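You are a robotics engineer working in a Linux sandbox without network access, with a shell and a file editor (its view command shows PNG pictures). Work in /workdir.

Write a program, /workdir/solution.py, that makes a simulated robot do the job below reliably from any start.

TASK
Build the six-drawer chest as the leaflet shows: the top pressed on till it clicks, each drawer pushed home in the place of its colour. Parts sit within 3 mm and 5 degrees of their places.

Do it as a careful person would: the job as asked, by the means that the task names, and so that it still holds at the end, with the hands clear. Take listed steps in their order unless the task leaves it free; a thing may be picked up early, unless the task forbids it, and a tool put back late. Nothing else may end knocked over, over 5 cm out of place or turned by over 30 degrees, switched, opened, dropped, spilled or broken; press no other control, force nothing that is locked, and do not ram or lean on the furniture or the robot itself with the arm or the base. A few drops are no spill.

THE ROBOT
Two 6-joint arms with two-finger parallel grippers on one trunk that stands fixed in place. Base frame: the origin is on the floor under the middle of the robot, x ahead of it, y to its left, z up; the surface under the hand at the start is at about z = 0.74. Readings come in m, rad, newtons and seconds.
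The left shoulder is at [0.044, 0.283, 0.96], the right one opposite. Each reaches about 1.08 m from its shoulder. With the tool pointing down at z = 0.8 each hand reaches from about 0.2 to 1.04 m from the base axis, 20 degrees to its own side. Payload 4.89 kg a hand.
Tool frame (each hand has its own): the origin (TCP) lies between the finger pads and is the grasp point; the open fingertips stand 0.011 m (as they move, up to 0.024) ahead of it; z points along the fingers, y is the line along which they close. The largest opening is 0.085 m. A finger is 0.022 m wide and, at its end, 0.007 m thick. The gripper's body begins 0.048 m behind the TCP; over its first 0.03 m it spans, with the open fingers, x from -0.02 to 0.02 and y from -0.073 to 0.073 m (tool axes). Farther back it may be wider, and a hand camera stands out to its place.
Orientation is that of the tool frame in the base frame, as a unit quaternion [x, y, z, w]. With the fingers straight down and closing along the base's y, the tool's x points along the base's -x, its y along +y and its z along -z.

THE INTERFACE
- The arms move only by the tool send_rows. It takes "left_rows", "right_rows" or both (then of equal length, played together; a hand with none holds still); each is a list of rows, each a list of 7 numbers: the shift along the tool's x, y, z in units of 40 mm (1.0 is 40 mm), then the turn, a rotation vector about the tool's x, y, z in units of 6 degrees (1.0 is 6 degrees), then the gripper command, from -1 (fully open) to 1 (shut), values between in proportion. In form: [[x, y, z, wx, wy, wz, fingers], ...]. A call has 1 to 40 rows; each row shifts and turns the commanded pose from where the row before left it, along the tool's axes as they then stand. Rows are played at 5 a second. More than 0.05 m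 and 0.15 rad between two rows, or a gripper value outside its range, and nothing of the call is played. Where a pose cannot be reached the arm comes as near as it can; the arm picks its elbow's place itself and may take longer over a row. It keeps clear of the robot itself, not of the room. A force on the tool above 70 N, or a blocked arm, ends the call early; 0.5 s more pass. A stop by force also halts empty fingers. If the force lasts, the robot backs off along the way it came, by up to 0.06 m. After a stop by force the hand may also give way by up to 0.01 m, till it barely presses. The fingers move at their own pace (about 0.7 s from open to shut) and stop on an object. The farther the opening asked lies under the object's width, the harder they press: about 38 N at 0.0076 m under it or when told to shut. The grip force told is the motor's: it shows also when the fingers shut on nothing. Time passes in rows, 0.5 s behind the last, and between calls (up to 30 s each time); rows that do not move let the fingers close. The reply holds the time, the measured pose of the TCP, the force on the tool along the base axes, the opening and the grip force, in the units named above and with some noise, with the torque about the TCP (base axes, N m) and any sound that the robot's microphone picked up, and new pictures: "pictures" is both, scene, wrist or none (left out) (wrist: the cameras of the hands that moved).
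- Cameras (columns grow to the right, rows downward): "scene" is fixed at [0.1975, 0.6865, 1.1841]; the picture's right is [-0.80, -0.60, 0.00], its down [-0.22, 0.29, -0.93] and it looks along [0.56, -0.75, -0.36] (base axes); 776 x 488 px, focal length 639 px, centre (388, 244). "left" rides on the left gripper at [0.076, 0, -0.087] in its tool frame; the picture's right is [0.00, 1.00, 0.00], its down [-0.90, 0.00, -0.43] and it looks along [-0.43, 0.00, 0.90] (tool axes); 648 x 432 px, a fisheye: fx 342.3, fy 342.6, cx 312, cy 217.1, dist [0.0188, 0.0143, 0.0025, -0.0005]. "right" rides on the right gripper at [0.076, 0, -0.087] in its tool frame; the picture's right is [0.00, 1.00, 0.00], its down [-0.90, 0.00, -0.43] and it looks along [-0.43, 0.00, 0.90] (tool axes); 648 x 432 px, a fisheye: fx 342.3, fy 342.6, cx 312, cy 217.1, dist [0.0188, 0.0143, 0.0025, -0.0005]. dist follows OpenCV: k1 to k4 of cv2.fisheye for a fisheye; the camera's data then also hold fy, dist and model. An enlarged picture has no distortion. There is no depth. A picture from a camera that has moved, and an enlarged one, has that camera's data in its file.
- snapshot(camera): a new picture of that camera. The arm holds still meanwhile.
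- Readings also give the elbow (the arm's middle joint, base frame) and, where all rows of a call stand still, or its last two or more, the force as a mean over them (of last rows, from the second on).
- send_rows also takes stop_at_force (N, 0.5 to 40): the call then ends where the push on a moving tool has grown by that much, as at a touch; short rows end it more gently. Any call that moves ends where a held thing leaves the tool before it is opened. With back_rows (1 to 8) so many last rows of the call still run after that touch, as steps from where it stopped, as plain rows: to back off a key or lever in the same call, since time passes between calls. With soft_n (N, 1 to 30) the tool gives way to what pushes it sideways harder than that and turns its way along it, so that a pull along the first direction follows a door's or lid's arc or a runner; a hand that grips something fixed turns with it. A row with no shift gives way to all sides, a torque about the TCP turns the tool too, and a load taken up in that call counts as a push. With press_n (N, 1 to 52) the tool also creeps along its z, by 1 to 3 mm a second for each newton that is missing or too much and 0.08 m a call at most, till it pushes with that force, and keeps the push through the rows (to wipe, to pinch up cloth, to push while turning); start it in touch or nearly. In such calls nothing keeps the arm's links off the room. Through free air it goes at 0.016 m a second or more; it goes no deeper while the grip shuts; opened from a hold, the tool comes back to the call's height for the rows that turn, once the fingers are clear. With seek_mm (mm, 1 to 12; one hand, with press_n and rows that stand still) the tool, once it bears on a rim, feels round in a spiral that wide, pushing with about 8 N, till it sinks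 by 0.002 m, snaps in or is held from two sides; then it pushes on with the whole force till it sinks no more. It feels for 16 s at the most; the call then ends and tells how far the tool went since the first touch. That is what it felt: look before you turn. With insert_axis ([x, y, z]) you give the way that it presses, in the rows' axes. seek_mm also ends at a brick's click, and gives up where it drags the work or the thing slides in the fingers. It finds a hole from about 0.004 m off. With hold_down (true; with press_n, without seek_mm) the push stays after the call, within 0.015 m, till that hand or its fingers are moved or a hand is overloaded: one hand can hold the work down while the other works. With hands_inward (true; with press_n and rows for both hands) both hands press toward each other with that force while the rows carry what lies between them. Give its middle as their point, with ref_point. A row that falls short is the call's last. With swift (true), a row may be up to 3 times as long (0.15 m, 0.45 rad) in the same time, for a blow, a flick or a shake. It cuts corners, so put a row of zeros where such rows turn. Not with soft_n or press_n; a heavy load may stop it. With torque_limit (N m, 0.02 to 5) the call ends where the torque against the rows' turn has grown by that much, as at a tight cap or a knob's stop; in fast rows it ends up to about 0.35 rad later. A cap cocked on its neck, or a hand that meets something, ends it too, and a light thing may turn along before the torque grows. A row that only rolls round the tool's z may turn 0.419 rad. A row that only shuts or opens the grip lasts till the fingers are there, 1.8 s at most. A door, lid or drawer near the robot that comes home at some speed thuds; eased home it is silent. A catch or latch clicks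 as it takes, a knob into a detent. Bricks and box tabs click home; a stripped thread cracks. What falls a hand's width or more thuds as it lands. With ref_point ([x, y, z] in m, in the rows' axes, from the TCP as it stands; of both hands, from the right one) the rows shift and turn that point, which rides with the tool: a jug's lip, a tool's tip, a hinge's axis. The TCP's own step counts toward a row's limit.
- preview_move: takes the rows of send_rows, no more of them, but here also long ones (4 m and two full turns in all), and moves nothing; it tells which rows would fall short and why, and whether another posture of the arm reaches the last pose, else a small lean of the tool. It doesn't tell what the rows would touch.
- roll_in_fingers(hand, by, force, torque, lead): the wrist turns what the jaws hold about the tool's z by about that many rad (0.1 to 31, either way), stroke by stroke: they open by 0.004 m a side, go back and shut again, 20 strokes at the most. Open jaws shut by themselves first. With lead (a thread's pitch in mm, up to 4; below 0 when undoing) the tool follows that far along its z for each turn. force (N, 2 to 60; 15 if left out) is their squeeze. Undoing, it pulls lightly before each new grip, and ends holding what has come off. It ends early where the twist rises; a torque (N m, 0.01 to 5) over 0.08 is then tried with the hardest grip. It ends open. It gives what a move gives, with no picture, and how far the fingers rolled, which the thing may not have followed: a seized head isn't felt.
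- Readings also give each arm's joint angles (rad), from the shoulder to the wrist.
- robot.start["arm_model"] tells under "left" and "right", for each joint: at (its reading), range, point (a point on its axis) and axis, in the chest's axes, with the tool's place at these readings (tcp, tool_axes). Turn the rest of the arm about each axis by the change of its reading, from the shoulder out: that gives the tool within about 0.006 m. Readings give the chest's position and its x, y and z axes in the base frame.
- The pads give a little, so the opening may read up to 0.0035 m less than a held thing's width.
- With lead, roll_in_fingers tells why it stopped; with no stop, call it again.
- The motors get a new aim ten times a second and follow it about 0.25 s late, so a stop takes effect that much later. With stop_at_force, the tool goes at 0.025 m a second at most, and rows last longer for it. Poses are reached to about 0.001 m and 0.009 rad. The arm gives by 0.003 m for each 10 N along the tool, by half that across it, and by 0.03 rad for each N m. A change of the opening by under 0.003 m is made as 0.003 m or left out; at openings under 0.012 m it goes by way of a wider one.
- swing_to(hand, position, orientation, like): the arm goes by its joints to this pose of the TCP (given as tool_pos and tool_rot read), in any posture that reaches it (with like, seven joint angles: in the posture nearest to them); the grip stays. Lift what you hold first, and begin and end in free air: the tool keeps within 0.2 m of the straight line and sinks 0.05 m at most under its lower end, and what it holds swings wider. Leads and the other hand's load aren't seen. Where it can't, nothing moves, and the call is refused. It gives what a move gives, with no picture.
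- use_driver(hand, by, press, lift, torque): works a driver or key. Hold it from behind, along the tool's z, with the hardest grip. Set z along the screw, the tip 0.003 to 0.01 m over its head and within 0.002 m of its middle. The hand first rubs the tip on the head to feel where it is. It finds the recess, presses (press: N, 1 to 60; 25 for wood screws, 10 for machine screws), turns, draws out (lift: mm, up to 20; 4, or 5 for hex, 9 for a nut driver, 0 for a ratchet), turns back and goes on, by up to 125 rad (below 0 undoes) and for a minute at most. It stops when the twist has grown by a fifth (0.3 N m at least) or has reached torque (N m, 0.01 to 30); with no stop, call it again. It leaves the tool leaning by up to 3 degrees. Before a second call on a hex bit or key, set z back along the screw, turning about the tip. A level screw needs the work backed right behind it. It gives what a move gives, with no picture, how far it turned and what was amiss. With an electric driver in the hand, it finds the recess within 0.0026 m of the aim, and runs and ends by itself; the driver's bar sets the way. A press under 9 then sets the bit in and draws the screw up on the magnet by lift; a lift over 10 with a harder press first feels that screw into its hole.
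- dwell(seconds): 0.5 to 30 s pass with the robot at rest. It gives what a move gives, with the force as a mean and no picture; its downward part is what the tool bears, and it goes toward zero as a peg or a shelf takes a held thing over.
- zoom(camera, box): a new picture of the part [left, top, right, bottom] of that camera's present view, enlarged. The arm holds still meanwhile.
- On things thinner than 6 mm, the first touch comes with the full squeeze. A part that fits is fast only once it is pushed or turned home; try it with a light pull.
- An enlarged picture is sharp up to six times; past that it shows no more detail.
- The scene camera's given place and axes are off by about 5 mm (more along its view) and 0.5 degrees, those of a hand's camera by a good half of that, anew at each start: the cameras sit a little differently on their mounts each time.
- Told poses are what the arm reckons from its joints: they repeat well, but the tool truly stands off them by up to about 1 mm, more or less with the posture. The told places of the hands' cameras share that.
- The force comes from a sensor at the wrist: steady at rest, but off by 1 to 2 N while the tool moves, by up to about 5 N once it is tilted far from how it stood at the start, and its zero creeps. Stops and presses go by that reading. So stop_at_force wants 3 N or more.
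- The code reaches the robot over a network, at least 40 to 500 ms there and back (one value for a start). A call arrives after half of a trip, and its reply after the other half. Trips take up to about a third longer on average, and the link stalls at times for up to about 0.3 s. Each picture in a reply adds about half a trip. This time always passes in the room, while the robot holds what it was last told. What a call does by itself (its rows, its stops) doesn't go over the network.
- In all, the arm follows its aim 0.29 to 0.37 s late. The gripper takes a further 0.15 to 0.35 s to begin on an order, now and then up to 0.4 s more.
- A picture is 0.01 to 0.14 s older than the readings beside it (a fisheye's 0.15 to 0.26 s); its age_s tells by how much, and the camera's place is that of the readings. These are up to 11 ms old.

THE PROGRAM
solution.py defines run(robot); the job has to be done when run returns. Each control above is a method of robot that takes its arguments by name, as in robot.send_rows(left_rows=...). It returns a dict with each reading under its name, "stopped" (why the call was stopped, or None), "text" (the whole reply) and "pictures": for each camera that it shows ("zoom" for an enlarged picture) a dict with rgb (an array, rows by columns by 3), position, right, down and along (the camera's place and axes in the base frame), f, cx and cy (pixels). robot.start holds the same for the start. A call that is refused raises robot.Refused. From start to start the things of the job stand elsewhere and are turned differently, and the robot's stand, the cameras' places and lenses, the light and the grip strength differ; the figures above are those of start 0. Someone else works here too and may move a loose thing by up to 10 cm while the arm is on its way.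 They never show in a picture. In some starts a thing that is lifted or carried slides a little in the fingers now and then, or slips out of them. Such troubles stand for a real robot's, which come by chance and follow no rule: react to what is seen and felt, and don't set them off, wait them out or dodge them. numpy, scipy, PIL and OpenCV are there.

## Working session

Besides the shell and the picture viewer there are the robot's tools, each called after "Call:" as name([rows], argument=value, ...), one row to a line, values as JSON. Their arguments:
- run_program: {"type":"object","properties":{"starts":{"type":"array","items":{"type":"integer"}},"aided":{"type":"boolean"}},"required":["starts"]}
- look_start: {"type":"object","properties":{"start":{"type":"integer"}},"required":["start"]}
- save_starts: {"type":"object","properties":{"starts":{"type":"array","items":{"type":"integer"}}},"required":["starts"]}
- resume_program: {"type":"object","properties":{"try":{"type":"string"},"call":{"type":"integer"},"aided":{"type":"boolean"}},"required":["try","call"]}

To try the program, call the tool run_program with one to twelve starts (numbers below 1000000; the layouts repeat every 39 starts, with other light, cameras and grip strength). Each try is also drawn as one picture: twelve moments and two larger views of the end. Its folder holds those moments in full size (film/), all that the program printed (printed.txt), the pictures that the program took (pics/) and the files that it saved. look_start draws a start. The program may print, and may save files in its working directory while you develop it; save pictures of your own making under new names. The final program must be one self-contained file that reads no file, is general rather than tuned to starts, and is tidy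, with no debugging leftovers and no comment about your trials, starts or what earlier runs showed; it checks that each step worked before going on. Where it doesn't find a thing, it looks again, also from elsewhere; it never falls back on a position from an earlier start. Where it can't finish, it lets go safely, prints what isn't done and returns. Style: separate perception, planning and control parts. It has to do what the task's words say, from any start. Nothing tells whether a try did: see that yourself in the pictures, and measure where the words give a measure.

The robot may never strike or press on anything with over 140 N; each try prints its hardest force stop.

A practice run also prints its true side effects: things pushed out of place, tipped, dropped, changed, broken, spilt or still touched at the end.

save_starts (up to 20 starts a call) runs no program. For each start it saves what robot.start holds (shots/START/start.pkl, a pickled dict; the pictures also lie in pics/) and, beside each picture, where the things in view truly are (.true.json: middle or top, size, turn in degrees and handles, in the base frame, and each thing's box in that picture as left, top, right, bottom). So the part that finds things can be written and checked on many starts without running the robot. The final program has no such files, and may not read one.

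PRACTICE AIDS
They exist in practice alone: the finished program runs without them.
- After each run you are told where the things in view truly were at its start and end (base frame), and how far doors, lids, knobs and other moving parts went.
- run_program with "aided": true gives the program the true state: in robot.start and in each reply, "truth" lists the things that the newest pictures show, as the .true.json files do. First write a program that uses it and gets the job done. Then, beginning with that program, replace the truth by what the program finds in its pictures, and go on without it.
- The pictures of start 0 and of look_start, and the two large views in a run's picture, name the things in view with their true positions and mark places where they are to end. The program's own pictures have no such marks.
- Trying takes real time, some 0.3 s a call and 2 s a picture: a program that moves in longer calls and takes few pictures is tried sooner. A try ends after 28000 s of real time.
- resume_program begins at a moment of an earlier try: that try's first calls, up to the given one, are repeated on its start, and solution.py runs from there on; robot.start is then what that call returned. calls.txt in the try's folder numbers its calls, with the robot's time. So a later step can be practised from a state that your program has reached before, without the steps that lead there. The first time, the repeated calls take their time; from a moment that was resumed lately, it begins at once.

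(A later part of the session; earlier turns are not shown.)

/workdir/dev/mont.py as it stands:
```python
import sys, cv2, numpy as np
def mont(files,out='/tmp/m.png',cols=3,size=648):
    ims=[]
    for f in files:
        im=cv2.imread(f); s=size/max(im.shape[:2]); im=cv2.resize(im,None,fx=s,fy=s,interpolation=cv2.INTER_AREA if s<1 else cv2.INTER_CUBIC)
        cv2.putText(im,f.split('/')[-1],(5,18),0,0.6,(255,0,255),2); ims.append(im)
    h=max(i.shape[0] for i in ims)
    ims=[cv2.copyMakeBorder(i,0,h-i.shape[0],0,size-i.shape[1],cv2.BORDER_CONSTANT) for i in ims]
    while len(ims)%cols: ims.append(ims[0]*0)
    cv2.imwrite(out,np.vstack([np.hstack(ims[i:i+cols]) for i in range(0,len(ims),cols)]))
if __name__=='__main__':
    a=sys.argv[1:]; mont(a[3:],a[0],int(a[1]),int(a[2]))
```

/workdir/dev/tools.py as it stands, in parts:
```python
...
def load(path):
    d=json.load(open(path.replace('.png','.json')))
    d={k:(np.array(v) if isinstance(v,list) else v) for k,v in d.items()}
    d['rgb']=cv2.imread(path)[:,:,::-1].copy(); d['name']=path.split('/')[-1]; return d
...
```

```bash
cd /workdir && cat dev/geofit.py && cat dev/g_frame.py && cat dev/tools.py && cat shots/0/pics/000_scene.true.json | head -c 6000
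```

```text
"""development only: fit part dimensions + camera mount from saved pictures"""
import sys; sys.path.insert(0,'/workdir/dev')
from tools import *
def box_edges(boxes,step=2.0):
    "returns (box idx, axis, corner sel (3), frac) for real edges"
    B=np.array(boxes,float); out=[]
    lo=B.min(2); hi=B.max(2)
    def inside(P): return ((P[:,None]>lo)&(P[:,None]<hi)).all(2).any(1)
    for bi in range(len(B)):
        for a in range(3):
            b,c=(a+1)%3,(a+2)%3; L=hi[bi,a]-lo[bi,a]
            if L<2.4: continue
            n=max(1,int(L/step)); fr=(np.arange(n)+0.5)/n
            for sb in (0,1):
                for sc in (0,1):
                    W=np.zeros((n,3)); W[:,a]=fr; W[:,b]=sb; W[:,c]=sc
                    P=B[bi,:,0]+W*(B[bi,:,1]-B[bi,:,0])
                    cnt=0
                    for eb in (-.03,.03):
                        for ec in (-.03,.03):
                            Q=P.copy(); Q[:,b]+=eb; Q[:,c]+=ec; cnt=cnt+inside(Q)
                    for i in np.nonzero(cnt%2==1)[0]: out.append((bi,a,*W[i]))
    return np.array(out)
def pts_of(boxes,E):
    B=np.array(boxes,float)[E[:,0].astype(int)]; return B[:,:,0]+E[:,2:]*(B[:,:,1]-B[:,:,0])
def hidden(P,eye,boxes):
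    B=np.array(boxes,float); lo=B.min(2)+0.04; hi=B.max(2)-0.04
    d=eye-P; d=np.where(abs(d)<1e-9,1e-9,d)
    t0=(lo-P[:,None])/d[:,None]; t1=(hi-P[:,None])/d[:,None]
    a=np.minimum(t0,t1).max(2); b=np.maximum(t0,t1).min(2)
    return ((a<b)&(b>0)&(a<1)).any(1)
def candidates(pic,X,T,reach,sig=1.0):
    q=project(pic,X); t=project(pic,X+T*1e-4)-q; L=np.linalg.norm(t,axis=1); t/=L[:,None]+1e-12
    n=np.c_[-t[:,1],t[:,0]]; h,w=pic['rgb'].shape[:2]
    ok=(q[:,0]>4)&(q[:,0]<w-4)&(q[:,1]>4)&(q[:,1]<h-4)&((X-pic['position'])@pic['along']>0.01)
    s=np.arange(-reach,reach+1)
    key=('im',sig)
    if key not in pic['cache']: pic['cache'][key]=cv2.GaussianBlur(np.sqrt(pic['rgb'].astype(np.float32)+8)*20,(0,0),sig)
    im=pic['cache'][key]; col=0
    if not ok.any(): return ok,n,np.zeros((len(X),1)),np.zeros((len(X),1))
    for k in (-2,0,2):
        G=(q[:,None]+s[None,:,None]*n[:,None]+k*t[:,None]-0.5).astype(np.float32); G[~ok]=0
        col=col+cv2.remap(im,G[...,0],G[...,1],cv2.INTER_LINEAR,borderMode=cv2.BORDER_REPLICATE)/3
    g=np.linalg.norm(col[:,2:]-col[:,:-2],axis=2)/2
    a,b,c=g[:,:-2],g[:,1:-1],g[:,2:]
    pk=(b>a)&(b>=c)&(b>1.8)
    off=s[2:-2]+0.5*(a-c)/np.minimum(a-2*b+c,-1e-6)*pk
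    st=np.where(pk,b/(b+5),0)
    k=np.argsort(-st,axis=1)[:,:6]
    return ok,n,np.take_along_axis(off,k,1),np.take_along_axis(st,k,1)
def fit(views,model,par,free,poses,cam,pose_sig,cam_sig=(3e-3,5e-3),view_sig=(3e-4,5e-4),sched=(2,1,0.5,0.25,0.12,0.08),keep=None,verbose=True,extra=None):
    """views: list of (pic, group id); poses: list of [R,t] instances; par: dict"""
    groups=sorted({g for _,g in views}); dv={g:np.zeros(6) for g in groups}
    for p,_ in views: p.setdefault('cache',{})
    nf=len(free); no=6*len(poses); N=nf+no+6+6*len(groups); cam=cam.copy(); cam0=cam.copy()
    acc=np.zeros(N)
    pr=np.r_[np.full(nf,1/2.),np.tile(1/np.array(pose_sig),len(poses)),np.repeat(1/np.array(cam_sig),3),np.tile(np.repeat(1/np.array(view_sig),3),len(groups))]
    for sg in sched:
        boxes=model(par); E=box_edges(boxes); P=pts_of(boxes,E); T=np.eye(3)[E[:,1].astype(int)]
        if keep is not None: m=keep(P,T,par); E,P,T=E[m],P[m],T[m]
        dP=[(pts_of(model({**par,k:par[k]+0.01}),E)-P)/0.01 for k in free]
        Js=[];Ds=[];Ss=[];Ws=[];log=[]
        for pic0,g in views:
            pic=corr(corr(pic0,cam),dv[g]); M=np.array([pic['right'],pic['down'],pic['along']]).T
            for oi,(R,t) in enumerate(poses):
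                X=P/1000@R.T+t; vis=np.ones(len(X),bool)
                for (R2,t2) in poses: vis&=~hidden((X-t2)@R2*1000,(pic['position']-t2)@R2*1000,boxes+(extra or []))
                if not vis.any(): continue
                X=X[vis]; rng=np.linalg.norm(X-pic['position'],axis=1); ppm=pic['f']/np.median(rng)/1000
                ok,n,off,st=candidates(pic,X,T[vis]@R.T,int(max(6,3*sg*ppm+3)),max(1.0,round(sg*ppm/4)))
                if not ok.any(): continue
                q=project(pic,X); G=np.stack([((project(pic,X+e*1e-5)-q)*n).sum(1)/1e-5 for e in np.eye(3)],1)
                sc=np.linalg.norm(G,axis=1)/1000; G=G/sc[:,None]   # mm per m
                J=np.zeros((len(X),N))
                for i in range(nf): J[:,i]=((dP[i][vis]/1000@R.T)*G).sum(1)
                J[:,nf+6*oi:nf+6*oi+6]=np.c_[G,np.cross(X-t,G)]
                Jc=-np.c_[G@M,np.cross(X-pic['position'],G)@M]
                J[:,nf+no:nf+no+6]=Jc; k=nf+no+6+6*groups.index(g); J[:,k:k+6]=Jc
                Js.append(J[ok]); Ds.append((off/sc[:,None])[ok]); Ss.append(st[ok]); Ws.append(np.maximum(sg,0.6/sc[ok]))
                pic0['last']=(q[ok],n[ok]) if oi==0 or 'last' not in pic0 else tuple(np.r_[a,b] for a,b in zip(pic0['last'],(q[ok],n[ok])))
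        J=np.vstack(Js); K=max(d.shape[1] for d in Ds); pad=lambda a:np.pad(a,((0,0),(0,K-a.shape[1])))
        D=np.vstack([pad(d) for d in Ds]); S=np.vstack([pad(d) for d in Ss]); W=np.concatenate(Ws); x=np.zeros(N)
        for it in range(8):
            r=D-(J@x)[:,None]; w=S*np.exp(-0.5*(r/W[:,None])**2); w/=w.sum(1,keepdims=True)+0.05
            ww=w.sum(1)/W**2*0.1; y=(w*D).sum(1)/(w.sum(1)+1e-9)
            H=J.T@(J*ww[:,None])+np.diag(pr**2); x=np.linalg.solve(H,J.T@(ww*y)-pr**2*acc)
        acc+=x
        for i,k in enumerate(free): par[k]+=x[i]
        for oi,ps in enumerate(poses):
            d=x[nf+6*oi:nf+6*oi+6]; ps[1]=ps[1]+d[:3]; ps[0]=Rot.from_rotvec(d[3:]).as_matrix()@ps[0]
        cam+=x[nf+no:nf+no+6]
        for i,g in enumerate(groups): dv[g]+=x[nf+no+6+6*i:nf+no+12+6*i]
        if verbose: print(sg,'n',len(J),'matched %.2f'%w.sum(1).mean(),'rms %.3f'%np.sqrt((w*r**2).sum()/w.sum()))
    sd=np.sqrt(np.diag(np.linalg.inv(H)))
    if verbose:
        print(' '.join(f'{k}={par[k]:.2f}({sd[i]:.2f})' for i,k in enumerate(free)))
        for R,t in poses: print('pose',(t*1000).round(2),np.degrees(Rot.from_matrix(R).as_rotvec()).round(2))
        print('cam',repr(cam.round(5)),(sd[nf+no:nf+no+3]*1000).round(2),np.degrees(sd[nf+no+3:nf+no+6]).round(3))
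        for g in groups: print('view',g,(dv[g][:3]*1000).round(2),np.degrees(dv[g][3:]).round(3))
    return cam,dv
def draw(pic):
    im=pic['rgb'][:,:,::-1].copy(); im=((im/255.)**0.7*255).astype(np.uint8)
    for q,n in zip(*pic['last']):
        t=np.array([n[1],-n[0]])*1.2; cv2.line(im,tuple(((q-0.5-t)*16).astype(int)),tuple(((q-0.5+t)*16).astype(int)),(0,255,0),1,cv2.LINE_AA,4)
    return im
import sys; sys.path.insert(0,'/workdir/dev')
from geofit import *
P='/workdir/runs/004_start0/pics/'
par=dict(bx=61.5,by=80,bz=8,H=126,sp=66,pw=4.5,gw=2.1,mw=2.9,md=2.5,f0=-61.5,f1=-52.9,f2=-52.1,f3=-46,r3=41.8,r2=48.4,r1=49.1,r0=51.5,c0=47.5,c1=51.7,c2=55.9,c3=60.5,cy=75.9,co=80,ci=70.5)
def frame(p):
    globals().update(p)
    B=[[(-bx,bx),(-by,by),(0,bz)]]
    for y in (-sp,0,sp):
        for (a0,a1,a2,a3) in ((f0,f1,f2,f3),(r0,r1,r2,r3)):
            B+=[[(a0,a1),(y-pw,y+pw),(bz,H)],[(a1,a2),(y-mw,y+mw),(bz,H-md)]]
            for s in (-1,1):
                B+=[[(a1,a3),(y+s*mw,y+s*pw),(bz,H)],[(a2,a3),(y+s*gw,y+s*mw),(bz,H-md)]]
    for s in (-1,1):
        B+=[[(c0,c3),(s*cy,s*co),(bz,H)],[(c0,c1),(s*(sp+pw),s*cy),(bz,H)],[(c2,c3),(s*ci,s*cy),(bz,H)]]
    return B
if __name__=='__main__':
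    G={0:[4,5,6,7,8,9],1:[13,14,15,16,17,18],2:[21,22,24,25,26,27],3:[30,31,32,33,34,35]}
    views=[(load(P+f'{n:03d}_zoom.png'),g) for g in G for n in G[g]]
    poses=[[np.eye(3),np.array([0.816,-0.07,0.752])]]
    wide=[v for v in views if v[0]['f']<1200]
    cam,dv=fit(wide,frame,par,[],poses,np.zeros(6),[1e-3,1e-3,1e-6,1e-6,1e-6,1e-6],sched=(3,2,1.5,1,0.7,0.5))
    cam,dv=fit(views,frame,par,list(par),poses,cam,[1e-3,1e-3,1e-6,1e-6,1e-6,1e-6],sched=(0.7,0.5,0.35,0.25,0.2,0.12,0.08,0.08))
    tile([draw(views[i][0]) for i in (0,2,6,8,18,19)],3)
import numpy as np, cv2, json, glob
from scipy.spatial.transform import Rotation as Rot
import sys; sys.path.insert(0,'/workdir/dev')
from base import project
def load(path):
    d=json.load(open(path.replace('.png','.json')))
    d={k:(np.array(v) if isinstance(v,list) else v) for k,v in d.items()}
    d['rgb']=cv2.imread(path)[:,:,::-1].copy(); d['name']=path.split('/')[-1]; return d
def corr(pic,c):
    "apply hand-eye correction c (camera axes: t(3), r(3))"
    M=np.array([pic['right'],pic['down'],pic['along']]).T
    M=Rot.from_matrix(M).as_matrix()
    p=dict(pic); p['position']=pic['position']+M@c[:3]; M=M@Rot.from_rotvec(c[3:]).as_matrix()
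    p['right'],p['down'],p['along']=M.T; return p
def rect(pic,O,U,V,ur,vr,ppm=20,grid=5,gamma=0.7):
    "plane O+u*U+v*V, ranges in mm"
    us=np.arange(ur[0]*ppm,ur[1]*ppm)/ppm; vs=np.arange(vr[1]*ppm,vr[0]*ppm,-1)/ppm
    uu,vv=np.meshgrid(us,vs); P=np.array(O)+(uu[...,None]*np.array(U)+vv[...,None]*np.array(V))/1000
    q=(project(pic,P.reshape(-1,3))-0.5).reshape(*uu.shape,2).astype(np.float32)
    im=cv2.remap(pic['rgb'][:,:,::-1],q[...,0],q[...,1],cv2.INTER_CUBIC)
    im=((im/255.)**gamma*255).astype(np.uint8); ov=im.copy()
    for u in range(int(np.ceil(ur[0]/grid))*grid,ur[1],grid):
        x=int(round((u-ur[0])*ppm)); cv2.line(ov,(x,0),(x,im.shape[0]),(0,255,0),1); cv2.putText(im,str(u),(x+2,12),0,0.4,(255,0,255),1); cv2.putText(ov,str(u),(x+2,12),0,0.4,(255,0,255),1)
    for v in range(int(np.ceil(vr[0]/grid))*grid,vr[1],grid):
        y=int(round((vr[1]-v)*ppm)); cv2.line(ov,(0,y),(im.shape[1],y),(0,255,0),1); cv2.putText(im,str(v),(2,y-2),0,0.4,(255,0,255),1); cv2.putText(ov,str(v),(2,y-2),0,0.4,(255,0,255),1)
    return cv2.addWeighted(im,0.7,ov,0.3,0)
def tile(ims,cols,out='/tmp/m.png'):
    h=max(i.shape[0] for i in ims); w=max(i.shape[1] for i in ims)
    ims=[cv2.copyMakeBorder(i,0,h-i.shape[0]+3,0,w-i.shape[1]+3,cv2.BORDER_CONSTANT) for i in ims]
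    while len(ims)%cols: ims.append(ims[0]*0)
    cv2.imwrite(out,np.vstack([np.hstack(ims[i:i+cols]) for i in range(0,len(ims),cols)]))
{"time_s": 0.0, "things": [{"name": "ribbed upright", "centre": [0.85, 0.09, 0.811], "size": [0.019, 0.1, 0.118], "yaw": -90.0, "tilt": 0, "foot_top_z": [0.752, 0.87], "box": [248, 228, 301, 317]}, {"name": "ribbed upright", "centre": [0.85, 0.152, 0.811], "size": [0.019, 0.1, 0.118], "yaw": -90.0, "tilt": 0, "foot_top_z": [0.752, 0.87], "box": [215, 240, 270, 333]}, {"name": "ribbed upright", "centre": [0.85, 0.214, 0.811], "size": [0.019, 0.1, 0.118], "yaw": -90.0, "tilt": 0, "foot_top_z": [0.752, 0.87], "box": [178, 253, 236, 351]}, {"name": "back sheet", "centre": [0.83, 0.291, 0.811], "size": [0.151, 0.003, 0.118], "yaw": 0.0, "tilt": 1, "foot_top_z": [0.752, 0.87], "box": [123, 269, 213, 388]}, {"name": "chest shelf", "centre": [0.672, 0.052, 0.763], "size": [0.055, 0.114, 0.008], "yaw": -90.0, "tilt": 0, "foot_top_z": [0.759, 0.767], "box": [343, 305, 430, 347]}, {"name": "chest shelf", "centre": [0.672, 0.138, 0.763], "size": [0.055, 0.114, 0.008], "yaw": -90.0, "tilt": 0, "foot_top_z": [0.759, 0.767], "box": [300, 328, 393, 376]}, {"name": "chest shelf", "centre": [0.672, 0.224, 0.763], "size": [0.055, 0.114, 0.008], "yaw": -90.0, "tilt": 0, "foot_top_z": [0.759, 0.767], "box": [251, 353, 351, 409]}, {"name": "chest shelf", "centre": [0.672, 0.31, 0.763], "size": [0.055, 0.114, 0.008], "yaw": -90.0, "tilt": 0, "foot_top_z": [0.759, 0.767], "box": [193, 383, 300, 449]}, {"name": "small yellow drawer", "centre": [0.849, -0.312, 0.77], "size": [0.06, 0.131, 0.036], "yaw": -90.0, "tilt": 0, "foot_top_z": [0.752, 0.788], "box": [391, 213, 454, 245]}, {"name": "small blue drawer", "centre": [0.679, -0.22, 0.77], "size": [0.06, 0.131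, 0.036], "yaw": -90.0, "tilt": 0, "foot_top_z": [0.752, 0.788], "box": [436, 242, 512, 283]}, {"name": "small blue drawer", "centre": [0.644, -0.493, 0.77], "size": [0.06, 0.131, 0.036], "yaw": -84.0, "tilt": 0, "foot_top_z": [0.752, 0.788], "box": [522, 210, 591, 241]}, {"name": "small red drawer", "centre": [0.849, -0.22, 0.77], "size": [0.06, 0.131, 0.036], "yaw": -90.0, "tilt": 0, "foot_top_z": [0.752, 0.788], "box": [366, 224, 428, 258]}, {"name": "small red drawer", "centre": [0.679, -0.404, 0.77], "size": [0.06, 0.131, 0.036], "yaw": -90.0, "tilt": 0, "foot_top_z": [0.752, 0.788], "box": [486, 217, 556, 251]}, {"name": "small yellow drawer", "centre": [0.679, -0.312, 0.77], "size": [0.06, 0.131, 0.036], "yaw": -90.0, "tilt": 0, "foot_top_z": [0.752, 0.788], "box": [463, 229, 535, 266]}, {"name": "chest top", "centre": [0.661, -0.07, 0.77], "size": [0.16, 0.123, 0.036], "yaw": -90.0, "tilt": 0, "foot_top_z": [0.752, 0.788], "box": [377, 274, 497, 335]}, {"name": "chest frame", "centre": [0.816, -0.07, 0.821], "size": [0.16, 0.123, 0.138], "yaw": -90.0, "tilt": 0, "foot_top_z": [0.752, 0.89], "box": [296, 188, 417, 302]}]}
```

View /workdir/start0/pics/000_scene.png

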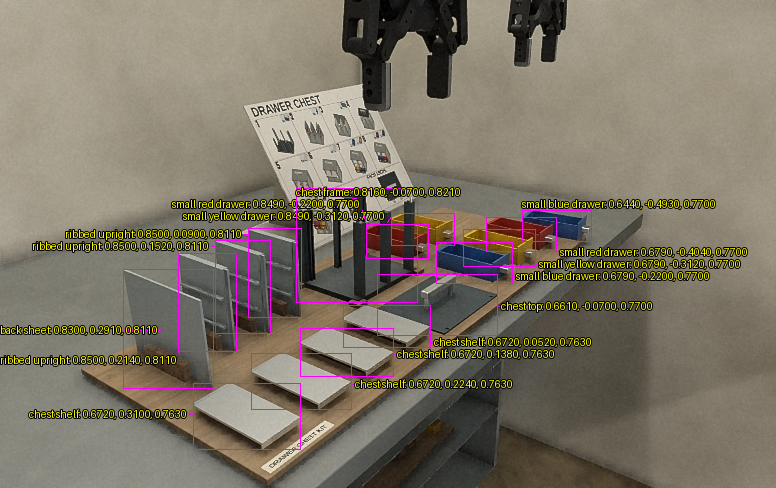

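```bash
cd /workdir && cat dev/kin.py && cat dev/g_parts.py && cat dev/g_parts2.py && cat dev/e3.py && ls runs/003_start0/pics runs/004_start0/pics | head -60 && cat runs/004_start0/pics/004_zoom.json && cat runs/004_start0/pics/003_right.json
```

```text
import numpy as np, pickle
from scipy.spatial.transform import Rotation as Rot
st=pickle.load(open('/workdir/shots/0/start.pkl','rb'))
print([k for k in st])
for s in (0,1,5):
    m=pickle.load(open(f'/workdir/shots/{s}/start.pkl','rb'))['arm_model']['left']
    P=np.array(m['point']);A=np.array(m['axis'])
    n=A[1]
    def inpl(v): return v-n*(v@n)
    print(np.linalg.norm(inpl(P[3]-P[1])),np.linalg.norm(inpl(P[4]-P[3])),(P[5]-P[0])@n,np.linalg.norm(P[6]-P[5]),np.linalg.norm(m['tcp']-P[6]),(m['tcp']-P[5])@np.array(m['tool_axes'])[2])
import sys; sys.path.insert(0,'/workdir/dev')
from geofit import *
P='/workdir/runs/004_start0/pics/'
camR=np.array([ 8.00e-05, -2.16e-03, -2.17e-03,  3.30e-04, -3.07e-03, -4.15e-03])
def V(G): return [(load(P+f'{n:03d}_zoom.png'),g) for g in G for n in G[g]]
flat=[3e-3,3e-3,1e-6,1e-6,1e-6,3e-3]
def upright(p):
    globals().update(p)
    B=[[(b0,b1),(-t,t),(0,H)],[(-L,L),(-tt,tt),(0,Ht)]]
    B=[[(b0,b1),(-t,t),(0,H)],[(-L,b0),(-tt,tt),(0,Ht)],[(b1,L),(-tt,tt),(0,Ht)]]
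    for s in (-1,1):
        B+=[[(r0,r1),(s*t,s*rw),(z0,z1)],[(r0,r1),(s*t,s*rw),(z2,z3)]]
    return B
par=dict(b0=-44,b1=45,t=4.5,tt=1.5,L=50,H=118,Ht=118.,r0=-40,r1=45,rw=9.5,z0=33,z1=36,z2=75,z3=78)
views=V({0:[74,75,76,77],1:[82,83,84,85],2:[90,91,92,93]})
poses=[[np.eye(3),np.array([0.85,y,0.752])] for y in (0.09,0.152,0.214)]
camL,_=fit([v for v in views if v[0]['f']<1400],upright,par,[],poses,np.zeros(6),[1e-3,1e-3,1e-6,1e-3,1e-6,1e-3],sched=(3,2,1.5,1,0.7,0.5),keep=lambda P,T,p:(P[:,2]>80)|(T[:,2]>0),verbose=False)
camL,_=fit(views,upright,par,[k for k in par if k not in ('H',)],poses,camL,[1e-3,1e-3,1e-6,1e-2,1e-6,1e-2],sched=(1.5,1,1,0.7,0.7,0.5,0.35,0.25,0.2,0.12),cam_sig=(2e-3,3e-3))
ims=[draw(views[i][0]) for i in (2,5,9)]
def shelf(p):
    globals().update(p)
    return [[(-L,L),(-w,w),(-t,0)],[(-L,-L+lt),(-w,w),(-lh,-t)]]
par=dict(L=57,w=27.5,t=3,lt=2,lh=8)
views=V({0:[98,99,100],1:[105,106,107],2:[112,113,114]})
poses=[[np.eye(3),np.array([0.672,0.31,0.767])]]
kp=lambda P,T,p:~((P[:,0]>52)&(abs(P[:,1])>24))
fit(views,shelf,par,[],poses,camL,[3e-3,3e-3,3e-3,1e-6,1e-6,3e-3],sched=(2,1,0.7,0.5),cam_sig=(1e-3,1e-3),keep=kp,verbose=False)
fit(views,shelf,par,list(par),poses,camL,[3e-3,3e-3,3e-3,1e-6,1e-6,3e-3],sched=(1,0.7,0.5,0.35,0.25,0.2,0.12),cam_sig=(1e-3,1e-3),keep=kp)
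def drawer(p):
    globals().update(p)
    B=[[(0,L),(-w,w),(0,fl)],[(L-bw,L),(-w,w),(fl,h)],[(-ft,0),(-fw,fw),(f0,f1)],[(-kl,-ft),(-kw,kw),(k0,k1)]]
    for s in (-1,1): B+=[[(0,L-bw),(s*(w-wt),s*w),(fl,h)]]
    return B
par=dict(L=111,w=26.5,fl=2.5,bw=6,h=31,ft=2.5,fw=30,f0=0,f1=36,kl=17,kw=8,k0=13,k1=23,wt=2.5)
views=V({0:[52,53,54],1:[58,59,60],2:[65,66,67]})
poses=[[np.eye(3),np.array([0.679-0.0475,-0.2206,0.752])]]
kp=lambda P,T,p:~((P[:,0]>p['L']-5)&(abs(P[:,1])>23))
fit(views,drawer,par,[],poses,camR,flat,sched=(2,1,0.7),cam_sig=(3e-4,2e-4),keep=kp,verbose=False)
fit(views,drawer,par,list(par),poses,camR,[3e-3,3e-3,1e-6,1e-6,1e-2,3e-3],sched=(1.5,1,0.7,0.5,0.35,0.25,0.2,0.12),cam_sig=(3e-4,2e-4),keep=kp)
ims+=[draw(views[i][0]) for i in (4,6)]
def top(p):
    globals().update(p)
    return [[(-bx,bx),(-by,by),(0,t)],[(hx-hw,hx+hw),(-hl,hl),(h0,h1)]]
par=dict(bx=61.4,by=80,t=4,hx=0,hw=6,hl=40,h0=26,h1=36)
views=V({0:[40,41],1:[46,47]})
poses=[[np.eye(3),np.array([0.661,-0.0706,0.752])]]
fit(views,top,par,list(par),poses,camR,flat,sched=(2,1.5,1,0.7,0.5,0.35,0.25,0.2),cam_sig=(3e-4,2e-4))
ims+=[draw(views[i][0]) for i in (2,)]
tile(ims,3)
import sys; sys.path.insert(0,'/workdir/dev')
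from geofit import *
P='/workdir/runs/004_start0/pics/'
camR=np.array([ 8.00e-05, -2.16e-03, -2.17e-03,  3.30e-04, -3.07e-03, -4.15e-03])
camL=np.array([-0.00127,  0.00207, -0.00208, -0.00113, -0.00058,  0.0017 ])
def V(G): return [(load(P+f'{n:03d}_zoom.png'),g) for g in G for n in G[g]]
flat=[3e-3,3e-3,1e-6,1e-6,1e-6,3e-3]
def upright(p):
    globals().update(p)
    B=[[(b0,b1),(-t,t),(0,H)],[(-L,b0),(-tt,tt),(0,Ht)],[(b1,L),(-tt,tt),(0,Ht)]]
    for s in (-1,1):
        B+=[[(r0,r1),(s*t,s*rw),(z0,z1)],[(r0,r1),(s*t,s*rw),(z2,z3)]]
    return B
par=dict(b0=-44,b1=44,t=4.5,tt=1.5,L=50,H=118,Ht=118.,r0=-42,r1=42,rw=9.5,z0=33,z1=37,z2=74,z3=78)
views=V({0:[74,75,76,77],1:[82,83,84,85],2:[90,91,92,93]})
poses=[[np.eye(3),np.array([0.85,y,0.752])] for y in (0.0893,0.1516,0.214)]
camL,_=fit(views,upright,par,[k for k in par if k not in ('H','L','Ht')],poses,camL,[1e-3,1e-3,1e-3,1e-2,1e-6,1e-2],sched=(0.5,0.5,0.35,0.25,0.2,0.12),cam_sig=(2e-3,3e-3))
ims=[]
ims.append(rect(corr(load(P+'091_zoom.png'),camL),[0.85-0.042,0.214,0.752],[0,1,0],[0,0,1],(-15,15),(60,90),ppm=16,grid=2))
ims.append(rect(corr(load(P+'083_zoom.png'),camL),[0.85,0.214+0.0095,0.752],[1,0,0],[0,0,1],(-50,-10),(60,90),ppm=16,grid=2))
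ims.append(rect(corr(load(P+'083_zoom.png'),camL),[0.85,0.214+0.0095,0.752],[1,0,0],[0,0,1],(10,50),(20,50),ppm=16,grid=2))
def drawer(p):
    globals().update(p)
    B=[[(0,L),(-w,w),(0,fl)],[(L-bw,L),(-w,w),(fl,h)],[(-ft,0),(-fw,fw),(f0,f1)],[(-kl,-ft),(-kw,kw),(k0,k1)]]
    for s in (-1,1): B+=[[(0,L-bw),(s*(w-wt),s*w),(fl,h)]]
    return B
par=dict(L=111.5,w=26.9,fl=2.9,bw=6,h=30,ft=2.2,fw=30,f0=0,f1=36,kl=18.5,kw=9,k0=13,k1=23,wt=2.5)
views=V({0:[52,53,54],1:[58,59,60],2:[65,66,67]})
poses=[[np.eye(3),np.array([0.6328,-0.2207,0.752])]]
kp=lambda P,T,p:~((P[:,0]>p['L']-5)&(abs(P[:,1])>23))
fit(views,drawer,par,list(par),poses,camR,[3e-3,3e-3,1e-6,1e-6,1e-6,3e-3],sched=(0.5,0.5,0.35,0.25,0.2,0.12),cam_sig=(3e-4,2e-4),keep=kp)
ims+=[cv2.resize(draw(views[i][0]),(480,480)) for i in (4,7)]
ims.append(rect(corr(load(P+'041_zoom.png'),camR),[0.661,-0.0703,0.755],[0,1,0],[1,0,0],(52,84),(-66,-46),ppm=16,grid=2))
tile(ims,3)
import g_frame as g
G={0:[4,5,6,7,8,9],1:[13,14,15,16,17,18],2:[21,22,24,25,26,27],3:[30,31,32,33,34,35]}
par=dict(bx=61.2,by=79.7,bz=10,H=130,sp=65.9,pw=4.5,gw=2.1,mw=2.9,md=2,f0=-61.4,f1=-52.7,f2=-51.9,f3=-45.9,r3=42.9,r2=48.9,r1=49.8,r0=52.5,c0=48.4,c1=52.7,c2=56.8,c3=61.4,cy=75.9,co=80,ci=70.4)
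poses=[[np.eye(3),np.array([0.8162,-0.0706,0.752])]]
fit(V(G),g.frame,par,[k for k in par if k not in('H','bz')],poses,camR,[1e-3,1e-3,1e-3,1e-6,1e-6,1e-3],sched=(0.35,0.25,0.2,0.12,0.08,0.08))
def run(robot):
    L=Arm(robot,'left'); R=Arm(robot,'right')
    L.go([0.5,0.45,1.15])
    R.go([0.80,-0.14,1.03],ori(0,40),still=3)
    def show(tag,rep):
        R.upd(rep); print(tag,((R.p-p0)*1000).round(1),np.degrees(Rot.from_matrix(R.R@R0.T).as_rotvec()).round(2),rep['right_joint angles'],R.f,round(rep['time'],2))
    p0=R.p.copy(); R0=R.R.copy()
    for i in range(3): show('zero',robot.send_rows(right_rows=[[0,0,0,0,0,0,-1]]*2,pictures='none'))
    show('dwell',robot.dwell(seconds=2))
    for ax in (1,0,2):
        for sg in (1,-1):
            for i in range(5):
                d=np.zeros(3); d[ax]=sg*0.0003
                show(f'ax{ax} {sg}',robot.send_rows(right_rows=[[*map(float,R0.T@d/0.04),0,0,0,-1]],pictures='none'))
    for sg in (1,-1):
        for i in range(4):
            d=np.array([0,0,sg*0.15/6])
            show(f'yaw {sg}',robot.send_rows(right_rows=[[0,0,0,*map(float,R0.T@d),-1]],pictures='none'))
    for i in range(3):
        for sg in (1,-1):
            d=np.array([0,0,sg*0.02])
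            show(f'big {sg}',robot.send_rows(right_rows=[[*map(float,R0.T@d/0.04),0,0,0,-1]],pictures='none'))
    rep=robot.send_rows(right_rows=[[0,0,0,0,0,0,1]],pictures='wrist'); print(rep['text']); print(list(rep))
    for g in (0.8,0.5,0,-0.5):
        rep=robot.send_rows(right_rows=[[0,0,0,0,0,0,g]],pictures='wrist'); print(g,rep['right_finger_gap'],rep['time'])
    print(robot.preview_move(right_rows=[[0,0,10,0,0,0,-1]])['text'])
runs/003_start0/pics:
000_left.json
000_left.png
000_right.json
000_right.png
000_scene.json
000_scene.png
003_right.json
003_right.png
004_zoom.json
004_zoom.png
007_right.json
007_right.png
008_zoom.json
008_zoom.png
010_right.json
010_right.png
011_zoom.json
011_zoom.png
012_right.json
012_right.png
013_zoom.json
013_zoom.png
014_right.json
014_right.png
015_zoom.json
015_zoom.png
016_right.json
016_right.png
017_zoom.json
017_zoom.png
018_right.json
018_right.png
019_zoom.json
019_zoom.png
020_scene.json
020_scene.png

runs/004_start0/pics:
000_left.json
000_left.png
000_right.json
000_right.png
000_scene.json
000_scene.png
003_right.json
003_right.png
004_zoom.json
004_zoom.png
005_zoom.json
005_zoom.png
006_zoom.json
006_zoom.png
007_zoom.json
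007_zoom.png
008_zoom.json
008_zoom.png
009_zoom.json
009_zoom.png
012_right.json
{"position": [0.6638, -0.0703, 1.1111], "right": [0.0044, 1.0, 0.0014], "down": [0.8617, -0.0045, 0.5074], "along": [0.5074, -0.0009, -0.8617], "f": 768.2, "cx": 323.8, "cy": 356.6, "age_s": 0.19}{"position": [0.6638, -0.0703, 1.1111], "right": [0.0043, 1.0, 0.0014], "down": [0.8618, -0.0045, 0.5073], "along": [0.5073, -0.0009, -0.8618], "f": 342.3, "cx": 312.0, "cy": 217.1, "fy": 342.6, "dist": [0.0188, 0.0143, 0.0025, -0.0005], "model": "fisheye", "age_s": 0.214}
```

```bash
cd /workdir && python3 -c "
import pickle
d=pickle.load(open('shots/0/start.pkl','rb'))
for k,v in d.items():
    if k=='pictures':
        for c,p in v.items(): print(c,{a:(b if a!='rgb' else b.shape) for a,b in p.items()})
    else: print(k,v)
"; python3 dev/mont.py /tmp/m.png 2 648 runs/003_start0/pics/003_*.png runs/003_start0/pics/004_*.png runs/003_start0/pics/007_*.png runs/003_start0/pics/008_*.png
```

```text
stopped None
text time: 0.0
left_tool_pos: [0.5092, 0.2341, 1.1159]
left_tool_rot: [0.0, 1.0, 0.0, -0.001]
left_ft_force: [0.0, 0.0, 0.0]
left_ft_torque: [0.0, 0.0, 0.0]
left_finger_gap: 0.0852
left_finger_force: 0.1
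left_joint angles: [0.113, -0.056, 0.0, 1.693, 1.637, 1.571, 0.113]
left_elbow: [0.0358, 0.4162, 1.3842]
right_tool_pos: [0.5971, -0.2174, 1.1141]
right_tool_rot: [0.0, 1.0, 0.0, 0.0]
right_ft_force: [0.0, 0.0, 0.0]
right_ft_torque: [0.0, 0.0, 0.0]
right_finger_gap: 0.0852
right_finger_force: 0.0
right_joint angles: [0.126, 0.159, 0.0, 1.471, 1.63, 1.571, 0.126]
right_elbow: [0.1259, -0.4052, 1.3799]
chest position: [-0.0, -0.0, 0.96]
chest axes: [[1.0, -0.0002, 0.0], [0.0002, 1.0, 0.0], [0.0, 0.0, 1.0]]
time 0.0
left_tool_pos [0.5092, 0.2341, 1.1159]
left_tool_rot [0.0, 1.0, 0.0, -0.001]
left_ft_force [0.0, 0.0, 0.0]
left_ft_torque [0.0, 0.0, 0.0]
left_finger_gap 0.0852
left_finger_force 0.1
left_joint angles [0.113, -0.056, 0.0, 1.693, 1.637, 1.571, 0.113]
left_elbow [0.0358, 0.4162, 1.3842]
right_tool_pos [0.5971, -0.2174, 1.1141]
right_tool_rot [0.0, 1.0, 0.0, 0.0]
right_ft_force [0.0, 0.0, 0.0]
right_ft_torque [0.0, 0.0, 0.0]
right_finger_gap 0.0852
right_finger_force 0.0
right_joint angles [0.126, 0.159, 0.0, 1.471, 1.63, 1.571, 0.126]
right_elbow [0.1259, -0.4052, 1.3799]
chest position [-0.0, -0.0, 0.96]
chest axes [[1.0, -0.0002, 0.0], [0.0002, 1.0, 0.0], [0.0, 0.0, 1.0]]
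scene {'position': array([0.1975, 0.6865, 1.1841]), 'right': array([-0.8018, -0.5975,  0.    ]), 'down': array([-0.2161,  0.29  , -0.9323]), 'along': array([ 0.5571, -0.7476, -0.3617]), 'f': 638.7, 'cx': 388.0, 'cy': 244.0, 'age_s': 0.08, 'rgb': (488, 776, 3)}
right {'position': array([ 0.5211, -0.218 ,  1.2022]), 'right': array([1.7e-03, 1.0e+00, 5.0e-04]), 'down': array([ 0.9025, -0.0018,  0.4306]), 'along': array([ 4.306e-01, -3.000e-04, -9.025e-01]), 'f': 342.3, 'cx': 312.0, 'cy': 217.1, 'fy': 342.6, 'dist': array([ 0.0188,  0.0143,  0.0025, -0.0005]), 'model': 'fisheye', 'age_s': 0.217, 'rgb': (432, 648, 3)}
left {'position': array([0.4332, 0.2343, 1.2027]), 'right': array([-3.e-04,  1.e+00, -0.e+00]), 'down': array([9.029e-01, 2.000e-04, 4.298e-01]), 'along': array([ 4.298e-01,  1.000e-04, -9.029e-01]), 'f': 342.3, 'cx': 312.0, 'cy': 217.1, 'fy': 342.6, 'dist': array([ 0.0188,  0.0143,  0.0025, -0.0005]), 'model': 'fisheye', 'age_s': 0.193, 'rgb': (432, 648, 3)}
arm_model {'left': {'at': [0.11275, -0.05533, 0.0, 1.69314, 1.63642, 1.57062, 0.1138], 'range': [[-2.96706, 2.96706], [-1.65806, 1.95477], [0.0, 0.0], [0.03491, 2.86234], [-1.15192, 4.76475], [-2.96706, 2.96706], [-3.05433, 3.05433]], 'point': [[0.06, 0.42, 0.0], [0.0445, 0.2829, 0.0], [0.0445, 0.2829, 0.0], [0.0359, 0.4157, 0.4244], [0.4245, 0.3717, 0.3981], [0.4102, 0.2455, 0.3981], [0.5095, 0.2342, 0.2979]], 'axis': [[0.0, 0.0, -1.0], [0.1125, 0.9937, 0.0], [0.0, 0.0, 0.0], [0.1125, 0.9937, 0.0], [-0.1125, -0.9937, 0.0], [0.9937, -0.1125, -0.0015], [0.0015, 0.0001, 1.0]], 'slides': [False, False, False, False, False, False, False], 'tcp': [0.5092, 0.2342, 0.1559], 'tool_axes': [[-1.0, -0.001, 0.0015], [-0.001, 1.0, -0.0001], [-0.0015, -0.0001, -1.0]]}, 'right': {'at': [0.12514, 0.15848, 0.0, 1.47219, 1.63049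, 1.57045, 0.12584], 'range': [[-2.96706, 2.96706], [-1.65806, 1.95477], [0.0, 0.0], [0.03491, 2.86234], [-1.15192, 4.76475], [-2.96706, 2.96706], [-3.05433, 3.05433]], 'point': [[0.06, -0.42, 0.0], [0.0428, -0.2831, 0.0], [0.0428, -0.2831, 0.0], [0.1257, -0.4047, 0.4197], [0.5139, -0.3558, 0.3962], [0.498, -0.2298, 0.3962], [0.5972, -0.2173, 0.2962]], 'axis': [[0.0, 0.0, 1.0], [-0.1248, 0.9922, 0.0], [0.0, 0.0, 0.0], [-0.1248, 0.9922, 0.0], [0.1248, -0.9922, 0.0], [-0.9922, -0.1248, 0.0001], [-0.0002, 0.0003, -1.0]], 'slides': [False, False, False, False, False, False, False], 'tcp': [0.5972, -0.2173, 0.1542], 'tool_axes': [[-1.0, 0.0006, 0.0002], [0.0006, 1.0, 0.0003], [-0.0002, 0.0003, -1.0]]}}
```

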